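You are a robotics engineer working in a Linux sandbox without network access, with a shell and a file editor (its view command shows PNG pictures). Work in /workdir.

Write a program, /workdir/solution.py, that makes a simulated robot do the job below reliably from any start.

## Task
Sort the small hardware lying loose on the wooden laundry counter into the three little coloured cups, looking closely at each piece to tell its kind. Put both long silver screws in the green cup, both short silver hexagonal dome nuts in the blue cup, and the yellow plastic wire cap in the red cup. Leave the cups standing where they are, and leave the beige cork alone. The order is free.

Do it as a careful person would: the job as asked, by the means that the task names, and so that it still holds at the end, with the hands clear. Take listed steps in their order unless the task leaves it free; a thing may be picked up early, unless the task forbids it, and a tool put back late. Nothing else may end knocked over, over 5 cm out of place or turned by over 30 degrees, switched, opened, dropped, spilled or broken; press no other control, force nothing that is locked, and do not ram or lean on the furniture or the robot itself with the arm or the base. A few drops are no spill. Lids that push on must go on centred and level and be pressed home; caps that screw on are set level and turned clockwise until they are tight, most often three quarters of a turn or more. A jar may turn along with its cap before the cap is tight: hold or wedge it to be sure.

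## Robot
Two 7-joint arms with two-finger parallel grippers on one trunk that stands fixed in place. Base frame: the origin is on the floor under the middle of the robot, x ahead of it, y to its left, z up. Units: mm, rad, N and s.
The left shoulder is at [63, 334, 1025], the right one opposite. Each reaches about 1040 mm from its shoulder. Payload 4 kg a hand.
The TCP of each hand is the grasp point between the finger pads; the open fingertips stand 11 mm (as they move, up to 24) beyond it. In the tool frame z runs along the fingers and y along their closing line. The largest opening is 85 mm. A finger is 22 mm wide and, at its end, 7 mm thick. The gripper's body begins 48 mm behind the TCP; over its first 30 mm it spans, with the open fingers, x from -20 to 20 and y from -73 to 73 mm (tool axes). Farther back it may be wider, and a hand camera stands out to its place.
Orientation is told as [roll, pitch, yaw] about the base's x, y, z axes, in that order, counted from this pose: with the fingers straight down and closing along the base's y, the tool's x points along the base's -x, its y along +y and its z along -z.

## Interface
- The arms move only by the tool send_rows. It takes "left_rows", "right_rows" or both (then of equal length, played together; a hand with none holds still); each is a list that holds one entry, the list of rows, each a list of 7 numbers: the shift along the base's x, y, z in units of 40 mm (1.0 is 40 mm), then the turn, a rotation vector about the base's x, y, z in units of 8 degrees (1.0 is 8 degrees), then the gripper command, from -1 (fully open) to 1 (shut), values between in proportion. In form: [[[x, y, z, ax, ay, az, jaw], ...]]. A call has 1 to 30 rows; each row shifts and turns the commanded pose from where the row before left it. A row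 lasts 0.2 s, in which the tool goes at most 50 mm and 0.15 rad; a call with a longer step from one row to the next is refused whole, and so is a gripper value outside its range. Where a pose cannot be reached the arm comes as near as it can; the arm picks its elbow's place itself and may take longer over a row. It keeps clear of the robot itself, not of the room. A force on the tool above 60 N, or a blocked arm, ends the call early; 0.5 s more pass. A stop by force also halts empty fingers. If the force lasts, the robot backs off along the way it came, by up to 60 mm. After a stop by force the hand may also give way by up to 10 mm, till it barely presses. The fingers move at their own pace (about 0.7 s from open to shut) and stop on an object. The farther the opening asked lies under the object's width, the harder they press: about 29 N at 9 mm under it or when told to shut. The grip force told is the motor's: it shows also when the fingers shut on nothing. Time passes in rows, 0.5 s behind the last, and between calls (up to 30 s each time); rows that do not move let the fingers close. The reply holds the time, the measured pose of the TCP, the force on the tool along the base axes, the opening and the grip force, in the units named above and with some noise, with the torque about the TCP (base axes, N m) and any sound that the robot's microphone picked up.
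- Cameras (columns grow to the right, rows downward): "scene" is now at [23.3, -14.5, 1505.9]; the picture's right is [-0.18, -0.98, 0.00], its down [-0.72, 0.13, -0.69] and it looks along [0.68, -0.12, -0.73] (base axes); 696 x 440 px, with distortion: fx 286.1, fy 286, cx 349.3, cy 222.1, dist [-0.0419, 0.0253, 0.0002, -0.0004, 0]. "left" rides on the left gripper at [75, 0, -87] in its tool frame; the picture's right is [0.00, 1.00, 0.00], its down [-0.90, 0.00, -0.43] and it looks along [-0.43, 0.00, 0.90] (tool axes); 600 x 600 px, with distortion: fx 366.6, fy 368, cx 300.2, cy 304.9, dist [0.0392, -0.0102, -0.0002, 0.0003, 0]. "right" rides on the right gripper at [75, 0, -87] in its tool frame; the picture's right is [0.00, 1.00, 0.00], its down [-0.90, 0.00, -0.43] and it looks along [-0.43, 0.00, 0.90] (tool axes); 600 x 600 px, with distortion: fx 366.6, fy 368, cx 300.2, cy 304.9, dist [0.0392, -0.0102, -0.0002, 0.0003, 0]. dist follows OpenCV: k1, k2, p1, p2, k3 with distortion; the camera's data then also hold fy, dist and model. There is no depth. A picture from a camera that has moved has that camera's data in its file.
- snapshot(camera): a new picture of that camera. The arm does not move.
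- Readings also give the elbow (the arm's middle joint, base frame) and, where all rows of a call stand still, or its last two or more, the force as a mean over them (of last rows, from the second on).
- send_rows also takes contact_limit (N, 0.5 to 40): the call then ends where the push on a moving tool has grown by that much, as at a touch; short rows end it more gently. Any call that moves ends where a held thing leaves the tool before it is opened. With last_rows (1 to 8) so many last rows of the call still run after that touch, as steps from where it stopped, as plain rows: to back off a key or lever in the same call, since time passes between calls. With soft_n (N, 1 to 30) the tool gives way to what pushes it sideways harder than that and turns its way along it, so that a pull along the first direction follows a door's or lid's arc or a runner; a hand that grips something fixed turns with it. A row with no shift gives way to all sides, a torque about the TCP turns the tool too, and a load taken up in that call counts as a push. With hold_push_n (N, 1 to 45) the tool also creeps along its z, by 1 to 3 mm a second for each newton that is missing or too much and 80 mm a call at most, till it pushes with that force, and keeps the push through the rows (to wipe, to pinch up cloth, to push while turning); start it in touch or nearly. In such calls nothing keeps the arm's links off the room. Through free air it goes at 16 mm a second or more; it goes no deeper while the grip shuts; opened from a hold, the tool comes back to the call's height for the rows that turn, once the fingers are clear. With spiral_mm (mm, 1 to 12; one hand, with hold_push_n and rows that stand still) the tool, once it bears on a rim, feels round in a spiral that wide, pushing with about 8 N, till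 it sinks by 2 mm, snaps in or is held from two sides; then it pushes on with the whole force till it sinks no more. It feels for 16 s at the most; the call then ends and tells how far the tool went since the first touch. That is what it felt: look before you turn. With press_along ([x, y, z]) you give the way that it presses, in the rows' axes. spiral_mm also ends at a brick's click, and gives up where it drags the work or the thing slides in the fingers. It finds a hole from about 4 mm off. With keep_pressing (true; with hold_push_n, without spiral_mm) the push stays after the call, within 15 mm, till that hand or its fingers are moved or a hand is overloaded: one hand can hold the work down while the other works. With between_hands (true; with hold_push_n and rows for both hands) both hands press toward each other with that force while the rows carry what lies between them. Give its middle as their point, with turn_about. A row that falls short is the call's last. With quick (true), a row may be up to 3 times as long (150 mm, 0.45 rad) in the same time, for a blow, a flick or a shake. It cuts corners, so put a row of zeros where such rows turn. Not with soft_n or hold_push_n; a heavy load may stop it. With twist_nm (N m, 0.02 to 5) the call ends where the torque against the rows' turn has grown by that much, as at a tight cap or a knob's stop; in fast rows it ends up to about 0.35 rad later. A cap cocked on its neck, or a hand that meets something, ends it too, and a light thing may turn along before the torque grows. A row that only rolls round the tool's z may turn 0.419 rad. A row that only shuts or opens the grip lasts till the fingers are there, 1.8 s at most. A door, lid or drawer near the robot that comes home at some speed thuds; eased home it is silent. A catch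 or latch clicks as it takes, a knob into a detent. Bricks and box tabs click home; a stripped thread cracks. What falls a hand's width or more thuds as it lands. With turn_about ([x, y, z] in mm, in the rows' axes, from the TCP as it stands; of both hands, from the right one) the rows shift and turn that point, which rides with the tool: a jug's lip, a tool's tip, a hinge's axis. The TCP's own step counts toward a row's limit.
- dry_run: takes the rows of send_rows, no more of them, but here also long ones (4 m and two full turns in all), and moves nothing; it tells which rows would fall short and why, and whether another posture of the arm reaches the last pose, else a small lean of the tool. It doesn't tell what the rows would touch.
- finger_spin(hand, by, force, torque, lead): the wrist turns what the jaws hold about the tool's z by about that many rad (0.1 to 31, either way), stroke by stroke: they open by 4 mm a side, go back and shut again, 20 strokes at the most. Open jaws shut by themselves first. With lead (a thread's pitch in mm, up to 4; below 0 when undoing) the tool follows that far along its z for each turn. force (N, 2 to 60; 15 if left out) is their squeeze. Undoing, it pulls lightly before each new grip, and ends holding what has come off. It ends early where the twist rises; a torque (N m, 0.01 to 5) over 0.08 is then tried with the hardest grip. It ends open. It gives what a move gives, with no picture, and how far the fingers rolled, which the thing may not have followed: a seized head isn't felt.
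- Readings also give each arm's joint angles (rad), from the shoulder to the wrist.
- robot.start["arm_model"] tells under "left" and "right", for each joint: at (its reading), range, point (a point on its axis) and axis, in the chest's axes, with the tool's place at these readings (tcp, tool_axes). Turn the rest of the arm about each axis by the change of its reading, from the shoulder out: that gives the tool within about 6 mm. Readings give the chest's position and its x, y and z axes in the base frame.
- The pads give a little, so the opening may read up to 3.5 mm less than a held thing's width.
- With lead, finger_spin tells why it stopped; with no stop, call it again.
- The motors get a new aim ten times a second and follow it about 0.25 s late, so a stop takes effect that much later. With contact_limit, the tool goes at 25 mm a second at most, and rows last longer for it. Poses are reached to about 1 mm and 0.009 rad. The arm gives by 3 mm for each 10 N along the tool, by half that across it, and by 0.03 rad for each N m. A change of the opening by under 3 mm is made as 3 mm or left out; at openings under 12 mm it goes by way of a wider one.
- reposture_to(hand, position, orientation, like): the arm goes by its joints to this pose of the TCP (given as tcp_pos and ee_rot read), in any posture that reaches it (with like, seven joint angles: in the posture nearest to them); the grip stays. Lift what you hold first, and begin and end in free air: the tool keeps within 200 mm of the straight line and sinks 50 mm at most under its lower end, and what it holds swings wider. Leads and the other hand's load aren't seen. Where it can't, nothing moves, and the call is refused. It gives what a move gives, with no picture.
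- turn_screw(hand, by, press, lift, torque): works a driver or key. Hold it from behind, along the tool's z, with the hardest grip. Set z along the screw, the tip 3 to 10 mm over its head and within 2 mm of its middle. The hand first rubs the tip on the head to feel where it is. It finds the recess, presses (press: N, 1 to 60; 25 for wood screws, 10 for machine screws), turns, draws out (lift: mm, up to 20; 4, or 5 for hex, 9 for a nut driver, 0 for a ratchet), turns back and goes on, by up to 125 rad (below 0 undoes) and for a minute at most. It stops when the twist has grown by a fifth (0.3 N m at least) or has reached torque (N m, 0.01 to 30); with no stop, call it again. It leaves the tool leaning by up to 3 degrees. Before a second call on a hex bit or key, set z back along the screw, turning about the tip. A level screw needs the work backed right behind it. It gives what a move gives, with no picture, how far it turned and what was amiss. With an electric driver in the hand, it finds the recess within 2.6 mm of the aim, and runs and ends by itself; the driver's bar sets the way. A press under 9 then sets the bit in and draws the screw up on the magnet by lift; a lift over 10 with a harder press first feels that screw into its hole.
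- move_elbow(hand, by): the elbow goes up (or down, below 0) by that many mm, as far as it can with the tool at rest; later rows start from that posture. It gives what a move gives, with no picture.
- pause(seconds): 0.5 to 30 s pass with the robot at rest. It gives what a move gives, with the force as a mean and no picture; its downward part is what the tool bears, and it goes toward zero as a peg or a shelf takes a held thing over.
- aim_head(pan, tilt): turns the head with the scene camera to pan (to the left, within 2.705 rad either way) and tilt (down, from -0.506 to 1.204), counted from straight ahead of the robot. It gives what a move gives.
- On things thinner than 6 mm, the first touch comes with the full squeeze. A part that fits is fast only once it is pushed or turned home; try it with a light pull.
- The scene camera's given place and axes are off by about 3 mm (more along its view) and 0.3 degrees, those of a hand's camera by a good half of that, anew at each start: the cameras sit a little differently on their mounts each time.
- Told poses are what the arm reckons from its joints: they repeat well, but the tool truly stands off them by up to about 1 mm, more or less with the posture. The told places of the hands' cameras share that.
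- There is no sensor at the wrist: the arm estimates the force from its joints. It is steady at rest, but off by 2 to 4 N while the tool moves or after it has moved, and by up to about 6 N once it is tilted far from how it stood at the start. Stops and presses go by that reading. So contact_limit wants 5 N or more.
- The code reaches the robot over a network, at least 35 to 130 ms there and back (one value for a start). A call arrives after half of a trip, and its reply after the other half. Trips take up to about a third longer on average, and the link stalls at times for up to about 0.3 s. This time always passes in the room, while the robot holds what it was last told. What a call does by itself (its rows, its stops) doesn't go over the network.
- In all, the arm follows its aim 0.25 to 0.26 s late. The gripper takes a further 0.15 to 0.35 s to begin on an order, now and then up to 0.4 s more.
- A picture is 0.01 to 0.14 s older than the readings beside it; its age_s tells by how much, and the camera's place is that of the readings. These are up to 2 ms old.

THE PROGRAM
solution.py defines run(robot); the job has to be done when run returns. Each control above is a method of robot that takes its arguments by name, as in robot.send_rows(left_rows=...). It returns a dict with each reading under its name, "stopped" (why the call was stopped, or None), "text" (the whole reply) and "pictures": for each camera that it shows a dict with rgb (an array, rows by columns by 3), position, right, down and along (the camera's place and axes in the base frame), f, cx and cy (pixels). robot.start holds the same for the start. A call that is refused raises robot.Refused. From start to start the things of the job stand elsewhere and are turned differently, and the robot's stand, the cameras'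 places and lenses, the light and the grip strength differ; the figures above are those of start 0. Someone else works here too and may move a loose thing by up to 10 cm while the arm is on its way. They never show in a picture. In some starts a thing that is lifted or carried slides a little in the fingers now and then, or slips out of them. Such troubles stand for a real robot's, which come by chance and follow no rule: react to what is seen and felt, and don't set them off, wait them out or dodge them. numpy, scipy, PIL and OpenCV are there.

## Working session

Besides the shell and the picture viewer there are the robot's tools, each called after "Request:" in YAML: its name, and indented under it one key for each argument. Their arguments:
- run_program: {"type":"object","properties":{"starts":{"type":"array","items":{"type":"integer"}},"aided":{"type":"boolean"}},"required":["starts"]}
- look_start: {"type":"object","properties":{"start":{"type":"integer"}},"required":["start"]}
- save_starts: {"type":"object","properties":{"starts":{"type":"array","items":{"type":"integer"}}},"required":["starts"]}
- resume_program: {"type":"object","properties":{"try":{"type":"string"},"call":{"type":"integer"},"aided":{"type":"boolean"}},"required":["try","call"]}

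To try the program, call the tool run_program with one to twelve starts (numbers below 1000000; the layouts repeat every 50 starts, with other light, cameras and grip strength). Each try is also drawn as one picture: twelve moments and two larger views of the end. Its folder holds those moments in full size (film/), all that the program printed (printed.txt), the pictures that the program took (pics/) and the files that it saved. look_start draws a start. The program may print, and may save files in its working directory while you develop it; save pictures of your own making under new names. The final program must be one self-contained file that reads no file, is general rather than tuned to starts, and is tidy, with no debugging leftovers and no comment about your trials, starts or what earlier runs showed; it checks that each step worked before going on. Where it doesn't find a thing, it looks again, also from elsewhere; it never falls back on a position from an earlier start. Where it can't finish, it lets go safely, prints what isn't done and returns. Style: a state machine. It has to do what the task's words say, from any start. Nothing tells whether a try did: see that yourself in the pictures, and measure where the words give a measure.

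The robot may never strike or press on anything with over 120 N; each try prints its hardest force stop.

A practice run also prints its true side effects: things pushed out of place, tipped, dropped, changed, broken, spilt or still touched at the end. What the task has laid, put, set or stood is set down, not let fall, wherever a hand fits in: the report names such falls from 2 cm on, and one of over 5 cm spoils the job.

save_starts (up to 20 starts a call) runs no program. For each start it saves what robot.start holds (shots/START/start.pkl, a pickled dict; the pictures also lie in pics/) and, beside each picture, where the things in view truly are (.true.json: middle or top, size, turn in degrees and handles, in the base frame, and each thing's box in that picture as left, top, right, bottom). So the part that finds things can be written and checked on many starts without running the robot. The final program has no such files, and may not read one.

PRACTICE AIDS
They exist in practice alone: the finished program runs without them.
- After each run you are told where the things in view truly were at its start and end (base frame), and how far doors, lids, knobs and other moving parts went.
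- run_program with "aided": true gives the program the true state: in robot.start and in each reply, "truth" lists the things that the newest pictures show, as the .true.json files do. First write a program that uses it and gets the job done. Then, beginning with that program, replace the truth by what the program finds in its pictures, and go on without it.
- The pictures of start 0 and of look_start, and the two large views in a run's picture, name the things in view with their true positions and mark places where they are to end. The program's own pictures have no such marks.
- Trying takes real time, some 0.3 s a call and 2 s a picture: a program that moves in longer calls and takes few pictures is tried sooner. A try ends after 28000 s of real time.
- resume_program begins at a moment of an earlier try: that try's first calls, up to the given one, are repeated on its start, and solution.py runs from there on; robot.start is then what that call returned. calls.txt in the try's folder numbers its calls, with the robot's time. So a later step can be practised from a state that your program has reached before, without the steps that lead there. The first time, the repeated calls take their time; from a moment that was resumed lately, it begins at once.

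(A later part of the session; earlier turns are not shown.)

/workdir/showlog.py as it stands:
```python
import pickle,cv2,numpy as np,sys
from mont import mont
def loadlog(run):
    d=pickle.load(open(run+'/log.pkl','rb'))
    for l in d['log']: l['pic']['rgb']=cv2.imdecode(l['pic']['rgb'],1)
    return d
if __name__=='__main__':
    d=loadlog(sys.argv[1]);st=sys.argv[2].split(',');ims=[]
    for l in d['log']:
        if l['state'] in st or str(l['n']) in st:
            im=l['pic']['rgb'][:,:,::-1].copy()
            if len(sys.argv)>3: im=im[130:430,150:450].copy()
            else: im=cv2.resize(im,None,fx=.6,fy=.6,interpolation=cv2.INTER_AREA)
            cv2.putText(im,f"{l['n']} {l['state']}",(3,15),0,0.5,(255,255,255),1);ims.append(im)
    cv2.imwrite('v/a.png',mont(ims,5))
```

Request:
run_program:
  starts: [1,11,12,13,14,15,16,17]
  aided: true

```text
start 1: the program ran to its end; ended at 254 s after 150 calls; force stops 0; side effects: none; picture: runs/013_start1/film.png
truly, at the start (base frame, mm): wood screw middle [520.0, -294.0, 903.0], turned -63.0 degrees; muffin cup middle [598.0, -237.0, 916.0], turned 34.0 degrees; wood screw middle [627.0, -46.0, 903.0], turned -18.0 degrees; cap nut middle [704.0, -244.0, 906.0], turned -16.0 degrees; muffin cup middle [638.0, -116.0, 916.0], turned 92.0 degrees; cap nut middle [681.0, -11.0, 906.0], turned 22.0 degrees; wire cap middle [492.0, -55.0, 911.0], turned -74.0 degrees; muffin cup middle [602.0, 68.0, 916.0], turned 141.0 degrees; cork middle [587.0, 180.0, 915.0], turned 90.0 degrees; cap nut middle [315.0, -600.0, 1155.0], turned -177.0 degrees; shelf pin middle [315.0, -600.0, 1217.0], turned 176.0 degrees; nuts drawer middle [349.0, -622.0, 1162.0], slid to 0.0 (shut 0.0,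 open 100.0); felt pad middle [383.0, -600.0, 1283.0], turned 178.0 degrees; empty root soda can middle [560.0, -510.0, 961.0], turned 120.0 degrees; felt pad middle [315.0, -600.0, 1283.0], turned 177.0 degrees; shelf pins drawer middle [349.0, -622.0, 1229.0], slid to 0.0 (shut 0.0, open 100.0)
truly, at the end (base frame, mm): wood screw middle [600.0, -236.0, 917.0], turned -83.0 degrees; muffin cup middle [598.0, -237.0, 916.0], turned 34.0 degrees; cap nut middle [646.0, -107.0, 911.0], turned -40.0 degrees; muffin cup middle [638.0, -116.0, 916.0], turned 92.0 degrees; cap nut middle [634.0, -121.0, 910.0], turned -10.0 degrees; wire cap middle [604.0, 68.0, 915.0], turned -72.0 degrees; muffin cup middle [602.0, 68.0, 916.0], turned 141.0 degrees; cap nut middle [315.0, -600.0, 1155.0], turned -177.0 degrees; shelf pin middle [383.0, -600.0, 1217.0], turned 177.0 degrees; felt pad middle [383.0, -600.0, 1283.0], turned 178.0 degrees; shelf pins drawer middle [349.0, -622.0, 1229.0], slid to 0.0 (shut 0.0, open 100.0); nuts drawer middle [349.0, -622.0, 1162.0], slid to 0.0 (shut 0.0, open 100.0); felt pads drawer middle [349.0, -622.0, 1295.0], slid to 0.0 (shut 0.0, open 100.0); bumpers drawer middle [230.0, -622.0, 1162.0], slid to 0.0 (shut 0.0, open 100.0); screws drawer middle [349.0, -622.0, 1362.0], slid to 0.0 (shut 0.0, open 100.0); magnets drawer middle [112.0, -623.0, 1162.0], slid to 0.0 (shut 0.0, open 100.0)
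truly, parts that move: nuts drawer slides from 0 (shut) to 100 (open) mm: 0 at the start, 0 to 0 on the way, 0 at the end; shelf pins drawer slides from 0 (shut) to 100 (open) mm: 0 at the start, 0 to 0 on the way, 0 at the end; wire caps drawer slides from 0 (shut) to 100 (open) mm: 0 at the start, 0 to 0 on the way, 0 at the end; felt pads drawer slides from 0 (shut) to 100 (open) mm: 0 at the start, 0 to 0 on the way, 0 at the end; bumpers drawer slides from 0 (shut) to 100 (open) mm: 0 at the start, 0 to 0 on the way, 0 at the end; screws drawer slides from 0 (shut) to 100 (open) mm: 0 at the start, 0 to 0 on the way, 0 at the end; left minus contact slides from 0 (shut) to 4 (open) mm: -0 at the start, -0 to -0 on the way, -0 at the end; right minus contact slides from 0 (shut) to 4 (open) mm: -0 at the start, -0 to -0 on the way, -0 at the end

start 11: the program ran to its end; ended at 268 s after 148 calls; force stops 0; side effects: none; picture: runs/013_start11/film.png
truly, at the start (base frame, mm): wood screw middle [469.0, -26.0, 903.0], turned -48.0 degrees; muffin cup middle [839.0, -135.0, 916.0], turned 127.0 degrees; wood screw middle [649.0, 161.0, 903.0], turned 36.0 degrees; cap nut middle [590.0, -220.0, 906.0], turned 103.0 degrees; muffin cup middle [838.0, 8.0, 916.0], turned 145.0 degrees; cap nut middle [488.0, 120.0, 906.0], turned -34.0 degrees; wire cap middle [721.0, -66.0, 911.0], turned -26.0 degrees; muffin cup middle [603.0, 38.0, 916.0], turned -130.0 degrees; cork middle [660.0, 229.0, 915.0], turned 90.0 degrees
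truly, at the end (base frame, mm): wood screw middle [838.0, -131.0, 914.0], turned -13.0 degrees; muffin cup middle [843.0, -135.0, 916.0], turned 131.0 degrees; wood screw middle [850.0, -139.0, 917.0], turned 66.0 degrees; cap nut middle [837.0, -6.0, 913.0], turned 144.0 degrees; muffin cup middle [838.0, 8.0, 916.0], turned 145.0 degrees; cap nut middle [846.0, 7.0, 910.0], turned -83.0 degrees; wire cap middle [605.0, 40.0, 915.0], turned -12.0 degrees; muffin cup middle [603.0, 38.0, 916.0], turned -130.0 degrees; cap nut middle [315.0, -600.0, 1155.0], turned -177.0 degrees; felt pad middle [315.0, -600.0, 1283.0], turned 177.0 degrees; door bumper middle [264.0, -600.0, 1153.0], turned 177.0 degrees; felt pad middle [383.0, -600.0, 1283.0], turned 178.0 degrees; shelf pins drawer middle [349.0, -622.0, 1229.0], slid to 0.0 (shut 0.0, open 100.0); felt pad middle [349.0, -618.0, 1283.0], turned 179.0 degrees; nuts drawer middle [349.0, -622.0, 1162.0], slid to 0.0 (shut 0.0, open 100.0); door bumper middle [196.0, -600.0, 1153.0], turned 178.0 degrees
truly, parts that move: shelf pins drawer slides from 0 (shut) to 100 (open) mm: 0 at the start, 0 to 0 on the way, 0 at the end; nuts drawer slides from 0 (shut) to 100 (open) mm: 0 at the start, 0 to 0 on the way, 0 at the end; felt pads drawer slides from 0 (shut) to 100 (open) mm: 0 at the start, 0 to 0 on the way, 0 at the end; bumpers drawer slides from 0 (shut) to 100 (open) mm: 0 at the start, 0 to 0 on the way, 0 at the end; wednesday morning slider slides from 0 (shut) to 42 (open) mm: 0 at the start, 0 to 0 on the way, 0 at the end; wire caps drawer slides from 0 (shut) to 100 (open) mm: 0 at the start, 0 to 0 on the way, 0 at the end; left minus contact slides from 0 (shut) to 4 (open) mm: -0 at the start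, -0 to -0 on the way, -0 at the end; right minus contact slides from 0 (shut) to 4 (open) mm: -0 at the start, -0 to -0 on the way, -0 at the end

start 12: the program ran to its end; ended at 248 s after 146 calls; force stops 0; side effects: none; picture: runs/013_start12/film.png
truly, at the start (base frame, mm): wood screw middle [705.0, -450.0, 903.0], turned -45.0 degrees; muffin cup middle [771.0, -298.0, 916.0], turned -44.0 degrees; wood screw middle [626.0, -379.0, 903.0], turned 41.0 degrees; cap nut middle [612.0, -487.0, 906.0], turned -31.0 degrees; muffin cup middle [702.0, -128.0, 916.0], turned 37.0 degrees; cap nut middle [528.0, -132.0, 906.0], turned 42.0 degrees; wire cap middle [466.0, -193.0, 911.0], turned -7.0 degrees; muffin cup middle [639.0, -36.0, 916.0], turned -84.0 degrees; empty root soda can middle [510.0, -560.0, 961.0], turned 120.0 degrees; cork middle [610.0, 55.0, 915.0], turned 90.0 degrees; empty lime fizz can middle [510.0, -650.0, 961.0], turned 90.0 degrees; rechargeable battery middle [670.0, -521.0, 907.0], turned 90.0 degrees; rechargeable battery middle [670.0, -556.0, 907.0], turned 98.0 degrees
truly, at the end (base frame, mm): wood screw middle [770.0, -296.0, 916.0], turned -8.0 degrees; muffin cup middle [771.0, -298.0, 916.0], turned -44.0 degrees; cap nut middle [713.0, -120.0, 911.0], turned -84.0 degrees; muffin cup middle [702.0, -128.0, 916.0], turned 36.0 degrees; cap nut middle [698.0, -129.0, 910.0], turned 44.0 degrees; wire cap middle [640.0, -35.0, 915.0], turned 4.0 degrees; muffin cup middle [639.0, -36.0, 916.0], turned -84.0 degrees; nuts drawer middle [299.0, -672.0, 1162.0], slid to 0.0 (shut 0.0, open 100.0); empty root soda can middle [510.0, -560.0, 961.0], turned 120.0 degrees; empty lime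 fizz can middle [510.0, -650.0, 961.0], turned 90.0 degrees
truly, parts that move: nuts drawer slides from 0 (shut) to 100 (open) mm: 0 at the start, 0 to 0 on the way, 0 at the end; friday morning slider slides from 0 (shut) to 42 (open) mm: 0 at the start, 0 to 0 on the way, 0 at the end; monday morning slider slides from 0 (shut) to 42 (open) mm: 42 at the start, 42 to 42 on the way, 42 at the end; left minus contact slides from 0 (shut) to 4 (open) mm: -0 at the start, -0 to -0 on the way, -0 at the end; right minus contact slides from 0 (shut) to 4 (open) mm: -0 at the start, -0 to -0 on the way, -0 at the end; peg drawer slides from 0 (shut) to 450 (open) mm: 0 at the start, 0 to 0 on the way, 0 at the end; iron heat dial turns from 0 (shut) to 270 (open) degrees: 0 at the start, 0 to 0 on the way, 0 at the end; tumble dryer start button slides from 0 (shut) to 2 (open) mm: -0 at the start, -0 to -0 on the way, -0 at the end

start 13: the program ran to its end; ended at 257 s after 148 calls; force stops 0; side effects: none; picture: runs/013_start13/film.png
truly, at the start (base frame, mm): wood screw middle [546.0, -320.0, 903.0], turned 94.0 degrees; muffin cup middle [794.0, -262.0, 916.0], turned -117.0 degrees; wood screw middle [482.0, 78.0, 903.0], turned 3.0 degrees; cap nut middle [752.0, -339.0, 906.0], turned 13.0 degrees; muffin cup middle [717.0, -142.0, 916.0], turned -119.0 degrees; cap nut middle [627.0, 126.0, 906.0], turned -178.0 degrees; wire cap middle [483.0, 163.0, 911.0], turned 147.0 degrees; muffin cup middle [548.0, -30.0, 916.0], turned -85.0 degrees; cork middle [617.0, 180.0, 915.0], turned 90.0 degrees; empty root soda can middle [560.0, -510.0, 961.0], turned 120.0 degrees; tumble dryer start button middle [484.0, 365.0,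 760.0], slid to -0.0 (shut 0.0, open 2.0)
truly, at the end (base frame, mm): muffin cup middle [794.0, -262.0, 916.0], turned -117.0 degrees; wood screw middle [794.0, -262.0, 907.0], turned -27.0 degrees; muffin cup middle [717.0, -142.0, 916.0], turned -119.0 degrees; cap nut middle [708.0, -143.0, 910.0], turned 165.0 degrees; wire cap middle [550.0, -31.0, 915.0], turned 135.0 degrees; muffin cup middle [548.0, -30.0, 916.0], turned -85.0 degrees; cap nut middle [315.0, -600.0, 1155.0], turned -177.0 degrees; felt pad middle [315.0, -600.0, 1283.0], turned 177.0 degrees; door bumper middle [264.0, -600.0, 1153.0], turned 177.0 degrees; felt pad middle [383.0, -600.0, 1283.0], turned 178.0 degrees; shelf pins drawer middle [349.0, -622.0, 1229.0], slid to 0.0 (shut 0.0, open 100.0); felt pad middle [349.0, -618.0, 1283.0], turned 179.0 degrees; nuts drawer middle [349.0, -622.0, 1162.0], slid to 0.0 (shut 0.0, open 100.0); door bumper middle [196.0, -600.0, 1153.0], turned 178.0 degrees; wire caps drawer middle [230.0, -622.0, 1229.0], slid to 0.0 (shut 0.0, open 100.0); felt pads drawer middle [349.0, -622.0, 1295.0], slid to 0.0 (shut 0.0, open 100.0)
truly, parts that move: tumble dryer start button slides from 0 (shut) to 2 (open) mm: -0 at the start, -0 to -0 on the way, -0 at the end; shelf pins drawer slides from 0 (shut) to 100 (open) mm: 0 at the start, 0 to 0 on the way, 0 at the end; nuts drawer slides from 0 (shut) to 100 (open) mm: 0 at the start, 0 to 0 on the way, 0 at the end; wire caps drawer slides from 0 (shut) to 100 (open) mm: 0 at the start, 0 to 0 on the way, 0 at the end; left minus contact slides from 0 (shut) to 4 (open) mm: -0 at the start, -0 to -0 on the way, -0 at the end; right minus contact slides from 0 (shut) to 4 (open) mm: -0 at the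 start, -0 to -0 on the way, -0 at the end; peg drawer slides from 0 (shut) to 450 (open) mm: 0 at the start, 0 to 0 on the way, 0 at the end; iron heat dial turns from 0 (shut) to 270 (open) degrees: 0 at the start, 0 to 0 on the way, 0 at the end

start 14: the program ran to its end; ended at 266 s after 150 calls; force stops 0; side effects: none; picture: runs/013_start14/film.png
truly, at the start (base frame, mm): wood screw middle [563.0, -118.0, 903.0], turned 58.0 degrees; muffin cup middle [644.0, -251.0, 916.0], turned -101.0 degrees; wood screw middle [531.0, 30.0, 903.0], turned -110.0 degrees; cap nut middle [507.0, -372.0, 906.0], turned -94.0 degrees; muffin cup middle [824.0, -199.0, 916.0], turned -132.0 degrees; cap nut middle [749.0, 29.0, 906.0], turned -138.0 degrees; wire cap middle [493.0, -50.0, 911.0], turned -82.0 degrees; muffin cup middle [692.0, -47.0, 916.0], turned 126.0 degrees; cork middle [660.0, 140.0, 915.0], turned 90.0 degrees; nuts drawer middle [349.0, -623.0, 1162.0], slid to 0.0 (shut 0.0, open 100.0); empty root soda can middle [560.0, -510.0, 961.0], turned 120.0 degrees; tumble dryer start button middle [484.0, 365.0, 760.0], slid to -0.0 (shut 0.0, open 2.0)
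truly, at the end (base frame, mm): muffin cup middle [644.0, -251.0, 916.0], turned -101.0 degrees; wood screw middle [644.0, -251.0, 907.0], turned -72.0 degrees; cap nut middle [832.0, -208.0, 914.0], turned -148.0 degrees; muffin cup middle [824.0, -199.0, 916.0], turned -132.0 degrees; wire cap middle [701.0, 39.0, 915.0], turned -78.0 degrees; muffin cup middle [695.0, 35.0, 916.0], turned 134.0 degrees; cap nut middle [315.0, -600.0, 1155.0], turned -177.0 degrees; shelf pin middle [383.0, -600.0, 1217.0], turned 177.0 degrees; shelf pins drawer middle [349.0, -623.0, 1229.0], slid to 0.0 (shut 0.0, open 100.0); nuts drawer middle [349.0, -623.0, 1162.0], slid to 0.0 (shut 0.0, open 100.0); felt pads drawer middle [349.0, -623.0, 1295.0], slid to 0.0 (shut 0.0, open 100.0); bumpers drawer middle [230.0, -623.0, 1162.0], slid to 0.0 (shut 0.0, open 100.0); magnets drawer middle [111.0, -623.0, 1162.0], slid to 0.0 (shut 0.0, open 100.0); empty root soda can middle [560.0, -510.0, 961.0], turned 120.0 degrees; tuesday morning slider middle [230.0, -681.0, 967.0], slid to 42.0 (shut 0.0, open 42.0); wednesday morning slider middle [272.0, -681.0, 935.0], slid to 0.0 (shut 0.0, open 42.0)
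truly, parts that move: nuts drawer slides from 0 (shut) to 100 (open) mm: 0 at the start, 0 to 0 on the way, 0 at the end; tumble dryer start button slides from 0 (shut) to 2 (open) mm: -0 at the start, -0 to -0 on the way, -0 at the end; shelf pins drawer slides from 0 (shut) to 100 (open) mm: 0 at the start, 0 to 0 on the way, 0 at the end; felt pads drawer slides from 0 (shut) to 100 (open) mm: 0 at the start, 0 to 0 on the way, 0 at the end; bumpers drawer slides from 0 (shut) to 100 (open) mm: 0 at the start, 0 to 0 on the way, 0 at the end; tuesday morning slider slides from 0 (shut) to 42 (open) mm: 42 at the start, 42 to 42 on the way, 42 at the end; left minus contact slides from 0 (shut) to 4 (open) mm: -0 at the start, -0 to -0 on the way, -0 at the end; right minus contact slides from 0 (shut) to 4 (open) mm: -0 at the start, -0 to -0 on the way, -0 at the end

start 15: the program ran to its end; ended at 456 s after 238 calls; force stops 0; side effects: none; picture: runs/013_start15/film.png
truly, at the start (base frame, mm): wood screw middle [527.0, -341.0, 903.0], turned 101.0 degrees; muffin cup middle [825.0, -159.0, 916.0], turned -174.0 degrees; wood screw middle [764.0, -79.0, 903.0], turned 26.0 degrees; cap nut middle [483.0, -174.0, 906.0], turned -70.0 degrees; muffin cup middle [694.0, -72.0, 916.0], turned 162.0 degrees; cap nut middle [517.0, -62.0, 906.0], turned -179.0 degrees; wire cap middle [567.0, -69.0, 911.0], turned 130.0 degrees; muffin cup middle [627.0, 106.0, 916.0], turned -32.0 degrees; cork middle [660.0, 266.0, 915.0], turned 90.0 degrees; nuts drawer middle [349.0, -622.0, 1162.0], slid to 0.0 (shut 0.0, open 100.0); empty root soda can middle [560.0, -510.0, 961.0], turned 120.0 degrees; tumble dryer start button middle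 [484.0, 365.0, 760.0], slid to -0.0 (shut 0.0, open 2.0)
truly, at the end (base frame, mm): wood screw middle [826.0, -158.0, 907.0], turned 162.0 degrees; muffin cup middle [825.0, -159.0, 916.0], turned -174.0 degrees; wood screw middle [825.0, -159.0, 912.0], turned 104.0 degrees; cap nut middle [706.0, -67.0, 914.0], turned -74.0 degrees; muffin cup middle [695.0, -72.0, 916.0], turned 160.0 degrees; cap nut middle [693.0, -73.0, 910.0], turned 168.0 degrees; wire cap middle [631.0, 109.0, 915.0], turned 137.0 degrees; muffin cup middle [627.0, 106.0, 916.0], turned -32.0 degrees; cap nut middle [315.0, -600.0, 1155.0], turned -177.0 degrees; shelf pin middle [383.0, -600.0, 1217.0], turned 177.0 degrees; shelf pins drawer middle [349.0, -622.0, 1229.0], slid to 0.0 (shut 0.0, open 100.0); nuts drawer middle [349.0, -622.0, 1162.0], slid to 0.0 (shut 0.0, open 100.0); felt pads drawer middle [349.0, -622.0, 1295.0], slid to 0.0 (shut 0.0, open 100.0); bumpers drawer middle [230.0, -622.0, 1162.0], slid to 0.0 (shut 0.0, open 100.0); magnets drawer middle [112.0, -623.0, 1162.0], slid to 0.0 (shut 0.0, open 100.0); empty root soda can middle [560.0, -510.0, 961.0], turned 120.0 degrees
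truly, parts that move: nuts drawer slides from 0 (shut) to 100 (open) mm: 0 at the start, 0 to 0 on the way, 0 at the end; tumble dryer start button slides from 0 (shut) to 2 (open) mm: -0 at the start, -0 to -0 on the way, -0 at the end; wednesday morning slider slides from 0 (shut) to 42 (open) mm: 0 at the start, 0 to 0 on the way, 0 at the end; shelf pins drawer slides from 0 (shut) to 100 (open) mm: 0 at the start, 0 to 0 on the way, 0 at the end; felt pads drawer slides from 0 (shut) to 100 (open) mm: 0 at the start, 0 to 0 on the way, 0 at the end; bumpers drawer slides from 0 (shut) to 100 (open) mm: 0 at the start, 0 to 0 on the way, 0 at the end; tuesday morning slider slides from 0 (shut) to 42 (open) mm: 42 at the start, 42 to 42 on the way, 42 at the end; left minus contact slides from 0 (shut) to 4 (open) mm: -0 at the start, -0 to -0 on the way, -0 at the end

start 16: the program ran to its end; ended at 241 s after 146 calls; force stops 0; side effects: none; picture: runs/013_start16/film.png
truly, at the start (base frame, mm): wood screw middle [476.0, -319.0, 903.0], turned -74.0 degrees; muffin cup middle [813.0, -344.0, 916.0], turned -146.0 degrees; wood screw middle [550.0, -292.0, 903.0], turned 51.0 degrees; cap nut middle [587.0, -255.0, 906.0], turned 95.0 degrees; muffin cup middle [688.0, -211.0, 916.0], turned 152.0 degrees; cap nut middle [474.0, 156.0, 906.0], turned 135.0 degrees; wire cap middle [495.0, 46.0, 911.0], turned 10.0 degrees; muffin cup middle [587.0, -83.0, 916.0], turned -108.0 degrees; cork middle [607.0, 130.0, 915.0], turned 90.0 degrees; cap nut middle [315.0, -650.0, 1155.0], turned -177.0 degrees; empty root soda can middle [560.0, -560.0, 961.0], turned 120.0 degrees; felt pad middle [383.0, -650.0, 1283.0], turned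 178.0 degrees; nuts drawer middle [349.0, -673.0, 1162.0], slid to 0.0 (shut 0.0, open 100.0); felt pad middle [315.0, -650.0, 1283.0], turned 177.0 degrees; shelf pins drawer middle [349.0, -673.0, 1229.0], slid to 0.0 (shut 0.0, open 100.0); spare drawer knob middle [264.0, -650.0, 1292.0], turned 175.0 degrees
truly, at the end (base frame, mm): muffin cup middle [813.0, -344.0, 916.0], turned -146.0 degrees; muffin cup middle [688.0, -211.0, 916.0], turned 151.0 degrees; cap nut middle [683.0, -210.0, 910.0], turned 101.0 degrees; wire cap middle [588.0, -81.0, 915.0], turned -2.0 degrees; muffin cup middle [587.0, -83.0, 916.0], turned -108.0 degrees; cap nut middle [315.0, -650.0, 1155.0], turned -177.0 degrees; shelf pin middle [383.0, -650.0, 1217.0], turned 177.0 degrees; felt pad middle [383.0, -650.0, 1283.0], turned 178.0 degrees; shelf pins drawer middle [349.0, -673.0, 1229.0], slid to 0.0 (shut 0.0, open 100.0); nuts drawer middle [349.0, -673.0, 1162.0], slid to 0.0 (shut 0.0, open 100.0); wire caps drawer middle [230.0, -673.0, 1229.0], slid to 0.0 (shut 0.0, open 100.0); felt pads drawer middle [349.0, -673.0, 1295.0], slid to 0.0 (shut 0.0, open 100.0); bumpers drawer middle [230.0, -673.0, 1162.0], slid to 0.0 (shut 0.0, open 100.0); screws drawer middle [349.0, -673.0, 1362.0], slid to 0.0 (shut 0.0, open 100.0); empty root soda can middle [560.0, -560.0, 961.0], turned 120.0 degrees; monday morning slider middle [230.0, -731.0, 999.0], slid to 42.0 (shut 0.0, open 42.0)
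truly, parts that move: nuts drawer slides from 0 (shut) to 100 (open) mm: 0 at the start, 0 to 0 on the way, 0 at the end; shelf pins drawer slides from 0 (shut) to 100 (open) mm: 0 at the start, 0 to 0 on the way, 0 at the end; wire caps drawer slides from 0 (shut) to 100 (open) mm: 0 at the start, 0 to 0 on the way, 0 at the end; felt pads drawer slides from 0 (shut) to 100 (open) mm: 0 at the start, 0 to 0 on the way, 0 at the end; bumpers drawer slides from 0 (shut) to 100 (open) mm: 0 at the start, 0 to 0 on the way, 0 at the end; screws drawer slides from 0 (shut) to 100 (open) mm: 0 at the start, 0 to 0 on the way, 0 at the end; left minus contact slides from 0 (shut) to 4 (open) mm: -0 at the start, -0 to -0 on the way, -0 at the end; right minus contact slides from 0 (shut) to 4 (open) mm: -0 at the start, -0 to -0 on the way, -0 at the end

start 17: the program ran to its end; ended at 255 s after 150 calls; force stops 0; side effects: none; picture: runs/013_start17/film.png
truly, at the start (base frame, mm): wood screw middle [624.0, -350.0, 903.0], turned 54.0 degrees; muffin cup middle [686.0, -278.0, 916.0], turned -15.0 degrees; wood screw middle [604.0, -225.0, 903.0], turned 163.0 degrees; cap nut middle [604.0, -153.0, 906.0], turned 120.0 degrees; muffin cup middle [829.0, -133.0, 916.0], turned 58.0 degrees; cap nut middle [569.0, 216.0, 906.0], turned -95.0 degrees; wire cap middle [697.0, -71.0, 911.0], turned -139.0 degrees; muffin cup middle [663.0, 33.0, 916.0], turned -109.0 degrees; empty root soda can middle [560.0, -510.0, 961.0], turned 120.0 degrees; cork middle [628.0, 180.0, 915.0], turned 90.0 degrees; empty lime fizz can middle [560.0, -600.0, 961.0], turned 90.0 degrees
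truly, at the end (base frame, mm): muffin cup middle [687.0, -278.0, 916.0], turned -15.0 degrees; cap nut middle [844.0, -136.0, 921.0], turned 21.0 degrees; muffin cup middle [829.0, -133.0, 916.0], turned 57.0 degrees; cap nut middle [833.0, -134.0, 910.0], turned -91.0 degrees; wire cap middle [673.0, 44.0, 917.0], turned -131.0 degrees; muffin cup middle [663.0, 34.0, 916.0], turned -108.0 degrees; shelf pins drawer middle [349.0, -622.0, 1229.0], slid to 0.0 (shut 0.0, open 100.0); nuts drawer middle [349.0, -622.0, 1162.0], slid to 0.0 (shut 0.0, open 100.0); magnets drawer middle [112.0, -623.0, 1162.0], slid to 0.0 (shut 0.0, open 100.0); empty root soda can middle [560.0, -510.0, 961.0], turned 120.0 degrees; wednesday morning slider middle [272.0, -681.0, 935.0], slid to 0.0 (shut 0.0, open 42.0); empty lime fizz can middle [560.0, -600.0, 961.0], turned 90.0 degrees
truly, parts that move: shelf pins drawer slides from 0 (shut) to 100 (open) mm: 0 at the start, 0 to 0 on the way, 0 at the end; nuts drawer slides from 0 (shut) to 100 (open) mm: 0 at the start, 0 to 0 on the way, 0 at the end; wednesday morning slider slides from 0 (shut) to 42 (open) mm: 0 at the start, 0 to 0 on the way, 0 at the end; left minus contact slides from 0 (shut) to 4 (open) mm: -0 at the start, -0 to -0 on the way, -0 at the end; right minus contact slides from 0 (shut) to 4 (open) mm: -0 at the start, -0 to -0 on the way, -0 at the end; peg drawer slides from 0 (shut) to 450 (open) mm: 0 at the start, 0 to 0 on the way, 0 at the end; iron heat dial turns from 0 (shut) to 270 (open) degrees: 0 at the start, 0 to 0 on the way, 0 at the end; tumble dryer start button slides from 0 (shut) to 2 (open) mm: -0 at the start, -0 to -0 on the way, -0 at the end
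```

```bash
cd /workdir && ls && python3 chk.py 'runs/013*'
```

```text
__pycache__
build.sh
chk.py
cupdbg.py
cupdbg2.py
cupdbg3.py
ev0.py
ev1.py
ev10.py
ev2.py
ev3.py
ev4.py
ev5.py
ev6.py
ev7.py
ev8.py
ev9.py
evall.sh
evlib.py
fing.py
fing2.py
geo.py
kin.py
mont.py
old
pics
runs
shots
showlog.py
solution.py
src
start0
t1.py
t2.py
t3.py
tr.py
trace.py
v
== 013_start1 falls [15.1, 10.3, 12.1, 15.6, 11.5] tries 5 search 0 carry 5 setdown 0 norefine 0 areas ['223', '185', '94', '333', '193']
     in cups [[('nut', 12, 11), ('nut', 6, 10)], [('screw', 2, 17), ('screw', 1, 11)], [('cap', 2, 15)]]
== 013_start11 falls [18.0, 18.2, 15.3, 10.9, 18.8] tries 5 search 0 carry 5 setdown 0 norefine 1 areas ['162', '229', '290', '67', '357']
     moved 93 RELEASE muffin cup [ 843. -135.  916.] 0 by 4.0
     in cups [[('screw', 6, 14), ('screw', 8, 17)], [('nut', 14, 13), ('nut', 8, 10)], [('cap', 2, 15)]]
== 013_start12 falls [15.3, 13.2, 14.1, 12.3, 16.4] tries 6 search 0 carry 5 setdown 0 norefine 1 areas ['222', '111', '160', '350', '368']
     in cups [[('nut', 13, 11), ('nut', 4, 10)], [('cap', 1, 15)], [('screw', 2, 16), ('screw', 6, 12)]]
== 013_start13 falls [12.6, 16.3, 11.3, 12.9, 16.0] tries 5 search 0 carry 6 setdown 0 norefine 1 areas ['112', '223', '136', '317', '382']
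     in cups [[('cap', 2, 15)], [('nut', 13, 12), ('nut', 9, 10)], [('screw', 6, 12), ('screw', 0, 7)]]
== 013_start14 falls [18.2, 11.2, 14.2, 11.4, 19.6] tries 6 search 0 carry 5 setdown 0 norefine 0 areas ['215', '144', '117', '268', '346']
     moved 31 APPROACH muffin cup [695.  35. 916.] 0 by 82.0
     in cups [[('nut', 12, 14), ('nut', 5, 10)], [('screw', 4, 12), ('screw', 0, 7)], [('cap', 7, 15)]]
== 013_start15 falls [15.7, 13.6, 15.9, 13.6, 11.8] tries 11 search 0 carry 5 setdown 0 norefine 0 areas ['238', '102', '361', '214', '302']
     grasp: the fingers missed the screw
     grasp: the fingers missed the screw
     grasp: the fingers missed the screw
     grasp: the fingers missed the screw
     grasp: the fingers missed the screw
     in cups [[('nut', 12, 14), ('nut', 2, 10)], [('cap', 5, 15)], [('screw', 1, 7), ('screw', 0, 12)]]
== 013_start16 falls [16.9, 12.9, 16.3, 14.1, 13.6] tries 5 search 0 carry 5 setdown 0 norefine 0 areas ['226', '109', '365', '209', '358']
     in cups [[('nut', 11, 11), ('nut', 5, 10)], [('cap', 2, 15)], [('screw', 9, 14), ('screw', 4, 14)]]
== 013_start17 falls [16.0, 13.2, 19.6, 10.3, 11.6] tries 6 search 0 carry 5 setdown 0 norefine 0 areas ['239', '247', '376', '142', '376']
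     in cups [[('nut', 15, 21), ('nut', 4, 10)], [('cap', 14, 17)], [('screw', 8, 11), ('screw', 1, 10)]]
```

```bash
cd /workdir && cat src/1_head.py src/2_arms.py
```

```text
"""Sort two screws, two dome nuts and a wire cap from the counter into three coloured cups.

Lengths are in mm and angles in rad, in the robot's base frame. A hand's pose is the vector
[x, y, z, heading, lean x, lean y]: the point between the fingertips, the direction in which
the hand's camera stands out, and how far the fingers point away from straight down.
"""
from dataclasses import dataclass
from enum import Enum, auto
from itertools import product

import cv2
import numpy as np
from scipy.spatial.transform import Rotation


@dataclass(frozen=True)
class Kind:
    """A kind of hardware: where it belongs, its size and how it is gripped."""
    cup: str
    count: int
    length: float
    width: float
    height: float
    opening: float      # of the fingers on the way down
    held: tuple         # range of openings that mean it is well in the fingers
    tip_gap: float      # fingertips above the counter when they shut
    roll: float         # sideways lean that a grip tolerates well
    spacing: float      # between two of them when they are let go, so that they do not stack


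KINDS = {
    "screw": Kind("green", 2, 37, 9, 7, 22, (2.0, 10.5), 0.6, 0.10, 0),
    "nut": Kind("blue", 2, 18, 18, 13, 31, (9.0, 21.0), 2.0, 0.16, 9),
    "cap": Kind("red", 1, 16, 14, 22, 29, (8.0, 24.0), 2.5, 0.16, 0),
}
CUPS = ("green", "blue", "red")

# The counter and what is on it; heights are counted from the counter's top.
TOP, TOP_THICKNESS = 900.0, 40.0
CUP_HEIGHT, CUP_FLOOR = 31.0, 4.0
CUP_RADIUS, CUP_FOOT = 33.0, 19.0
CUP_ROOM, CUP_FLARE = 14.0, 0.4         # safely free radius on its floor, and its growth with height
CORK_HEIGHT, CORK_RADIUS, CORK_FOOT = 30.0, 8.8, 11.0
LOW, TALL = 30.0, 130.0                 # small things; bulky things such as cans
SIDE_GAP, SIDE_HEIGHT = 30.0, 230.0     # the laundry basket and the wall beside the counter
SHELF_DEPTH, SHELF_HEIGHT = 230.0, 235.0    # what hangs from the back wall
CABINET, CABINET_HEIGHT = np.array([-35.0, 145.0]), 220.0    # drawers on the right wall, from the near corner
TRACE = 30.0                            # square mm in a cup that are too little to be a piece
CARRY, TRAVEL = 43.0, 145.0             # fingertips over the small things; over all things

# The robot.
HANDS = ("left", "right")
SHOULDER = {"left": np.array([60.0, 330.0, 1025.0]), "right": np.array([60.0, -330.0, 1025.0])}
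PARKED = {"left": np.array([310.0, 400.0, 1190.0, 0, 0, 0]),
          "right": np.array([310.0, -350.0, 1190.0, 0, 0, 0])}
GATE = {"left": np.array([460.0, 150.0, 1170.0, 0, 0.1, 0]),      # on the way from there
        "right": np.array([460.0, -280.0, 1170.0, 0, 0.1, 0])}
TIP = 24.0                              # nearly shut fingertips beyond the TCP
WRIST = 333.5                           # wrist joint behind the fingertips
FOREARM = 85.0                          # its half width
REACH = 724.0                           # shoulder to wrist joint, short of a straight arm
WIDE, EMPTY = 85.0, 2.0                 # openings of the fingers
HANDOVER = 60.0                         # the cost of a release above which the other hand takes over
LENS = np.array([75.0, 0.0, -87.0 - TIP])
LENS_AXES = np.array([[0, 1, 0], [-0.9026, 0, -0.4305], [-0.4305, 0, 0.9026]])
DOWN = np.diag([1.0, -1.0, -1.0])


@dataclass(eq=False)
class Thing:
    """Something seen on the counter; axis is the direction that the fingers should lie along."""
    name: str
    xy: np.ndarray
    axis: float = 0.0
    period: float = 0.0     # the grip may be turned by multiples of this; 0 for any turn
    quality: float = 1.0
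    dbg: tuple = ()  # DEV


@dataclass
class Contents:
    """What lies in a cup: the area that it takes up, and its middle from the cup's."""
    area: float
    middle: np.ndarray


class Hindered(Exception):
    """A step did not go as planned."""


def unit(angle):
    return np.stack([np.cos(angle), np.sin(angle)], axis=-1)


def bearing(vector):
    return np.arctan2(vector[..., 1], vector[..., 0])


def norm(vector):
    return np.linalg.norm(vector, axis=-1)


def wrap(angle, period=2 * np.pi):
    return (angle + period / 2) % period - period / 2


def excess(value, limit, scale):
    """A cost that is zero up to a limit and grows with the square of what lies beyond."""
    return (np.maximum(value - limit, 0) / scale) ** 2


def combinations(*choices):
    """One array per list of choices; together they run through every combination."""
    return [mesh.ravel() for mesh in np.meshgrid(*choices, indexing="ij")]


def grid(low, high, step):
    spans = [np.arange(a, b + step / 2, step) for a, b in zip(low, high)]
    return np.stack(np.meshgrid(*spans, indexing="ij"), axis=-1)


def axes(poses):
    """The tool's axes, as columns, for one pose or many."""
    poses = np.asarray(poses, float)
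    flat = poses.reshape(-1, 6)
    zero = np.zeros(len(flat))
    lean = Rotation.from_rotvec(np.c_[flat[:, 5], -flat[:, 4], zero])
    turn = Rotation.from_rotvec(np.c_[zero, zero, flat[:, 3]])
    return ((lean * turn).as_matrix() @ DOWN).reshape(poses.shape[:-1] + (3, 3))


def carried(poses, points):
    """Where points that ride with the tool lie at these poses."""
    return np.asarray(poses)[..., None, :3] + points @ np.swapaxes(axes(poses), -1, -2)


def shifted(pose, x=0.0, y=0.0, z=0.0):
    return pose + np.array([x, y, z, 0, 0, 0])


def withdrawn(poses, height):
    """The poses, drawn back along the fingers until they are so much higher."""
    poses = np.array(poses, float)
    along = axes(poses)[..., 2]
    poses[..., :3] += along * height / along[..., 2:]
    return poses


def at_height(poses, points, height):
    """The poses, shifted so that the lowest of the tool's points is this high over the counter."""
    poses = np.array(poses, float)
    poses[..., 2] += TOP + height - carried(poses, points)[..., 2].min(axis=-1)
    return poses


def loosened(width):
    """The opening that lets a piece of this width go, and no more."""
    return max(width + 4.5, 13.0)
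class Arms:
    """Moves the hands along straight lines and keeps the latest readings."""

    def __init__(self, robot):
        self.robot = robot
        self.now = robot.start
        self.asked = {hand: WIDE for hand in HANDS}
        self.aim = {hand: None for hand in HANDS}   # the commanded pose, where the hand is held off it
        self.twist_sign = {hand: np.sign(robot.start["arm_model"][hand]["axis"][6][2]) for hand in HANDS}

    def pose(self, hand):
        tool = Rotation.from_euler("xyz", self.now[hand + "_ee_rot"]).as_matrix() @ np.diag([-1, 1, -1])
        along = tool[:, 2]
        lean = unit(bearing(along)) * np.arctan2(norm(along[:2]), -along[2])
        upright = Rotation.from_rotvec([-lean[1], lean[0], 0]).apply(tool[:, 0])
        tip = self.now[hand + "_tcp_pos"] + TIP * along
        # The last joint is mid-range with the camera away from the shoulder; it tells the full turns.
        rough = bearing(tip - SHOULDER[hand]) + self.twist_sign[hand] * self.now[hand + "_joint angles"][6]
        return np.r_[tip, rough + wrap(bearing(upright) - rough), lean]

    def opening(self, hand):
        return self.now[hand + "_gripper_width"]

    def rows(self, hand, waypoints, step):
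        """Rows for send_rows that lead from the hand's pose through the waypoints."""
        poses = [self.pose(hand) if self.aim[hand] is None else self.aim[hand]]
        self.aim[hand] = None
        for goal in waypoints:
            change = goal - poses[-1]
            count = max(norm(change[:3]) / step, (abs(change[3]) + norm(change[4:])) / 0.14, 1)
            poses.extend(np.linspace(poses[-1], goal, int(np.ceil(count)) + 1)[1:])
        tools = axes(poses)
        shifts = np.diff(np.array(poses)[:, :3] - TIP * tools[:, :, 2], axis=0) / 40
        turns = Rotation.from_matrix(tools[1:] @ tools[:-1].transpose(0, 2, 1)).as_rotvec()
        jaw = np.full(len(shifts), 1 - 2 * self.asked[hand] / WIDE)
        return np.c_[shifts, turns / np.radians(8), jaw].tolist()

    def send(self, hand, rows, **options):
        """Plays the rows; returns why they were stopped, if they were."""
        for first in range(0, len(rows), 30):
            self.now = self.robot.send_rows(**{hand + "_rows": [rows[first:first + 30]]}, **options)
            if self.now["stopped"]:
                return self.now["stopped"]
        return None

    def move(self, hand, *waypoints, opening=None, step=42.0, **options):
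        """Moves through free air, and checks that the hand arrived."""
        if opening is not None:
            self.asked[hand] = opening
        stopped = self.send(hand, self.rows(hand, waypoints, step), **options)
        miss = self.pose(hand) - waypoints[-1]
        if stopped or norm(miss[:3]) > 5 or norm(miss[3:]) > 0.06:
            raise Hindered(stopped or f"the {hand} hand fell {norm(miss[:3]):.0f} mm short")

    def fold(self, hand):
        """Goes to the parking place by the joints, into the posture with the elbow up."""
        place = PARKED[hand][:3] + [0, 0, TIP]
        swing = self.twist_sign[hand] * bearing(place - SHOULDER[hand])
        self.now = self.robot.reposture_to(hand=hand, position=place.tolist(), orientation=[0, 0, np.pi],
                                           like=[swing, -0.1, 0, 1.42, 0, 1.82, -swing])
        if self.now["stopped"]:
            raise Hindered(self.now["stopped"])

    def feel(self, hand, goal, step):
        """Moves gently towards the goal; returns whether a touch ended the move."""
        stopped = self.send(hand, self.rows(hand, [goal], step), contact_limit=5.5)
        if not stopped and norm(self.pose(hand)[:3] - goal[:3]) > 1.5:
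            self.aim[hand] = goal
        return bool(stopped)

    def grip(self, hand, opening):
        """Drives the fingers to this opening with the hand at rest; returns the opening reached."""
        self.asked[hand] = opening
        self.send(hand, [[0, 0, 0, 0, 0, 0, 1 - 2 * opening / WIDE]])
        return self.opening(hand)
```

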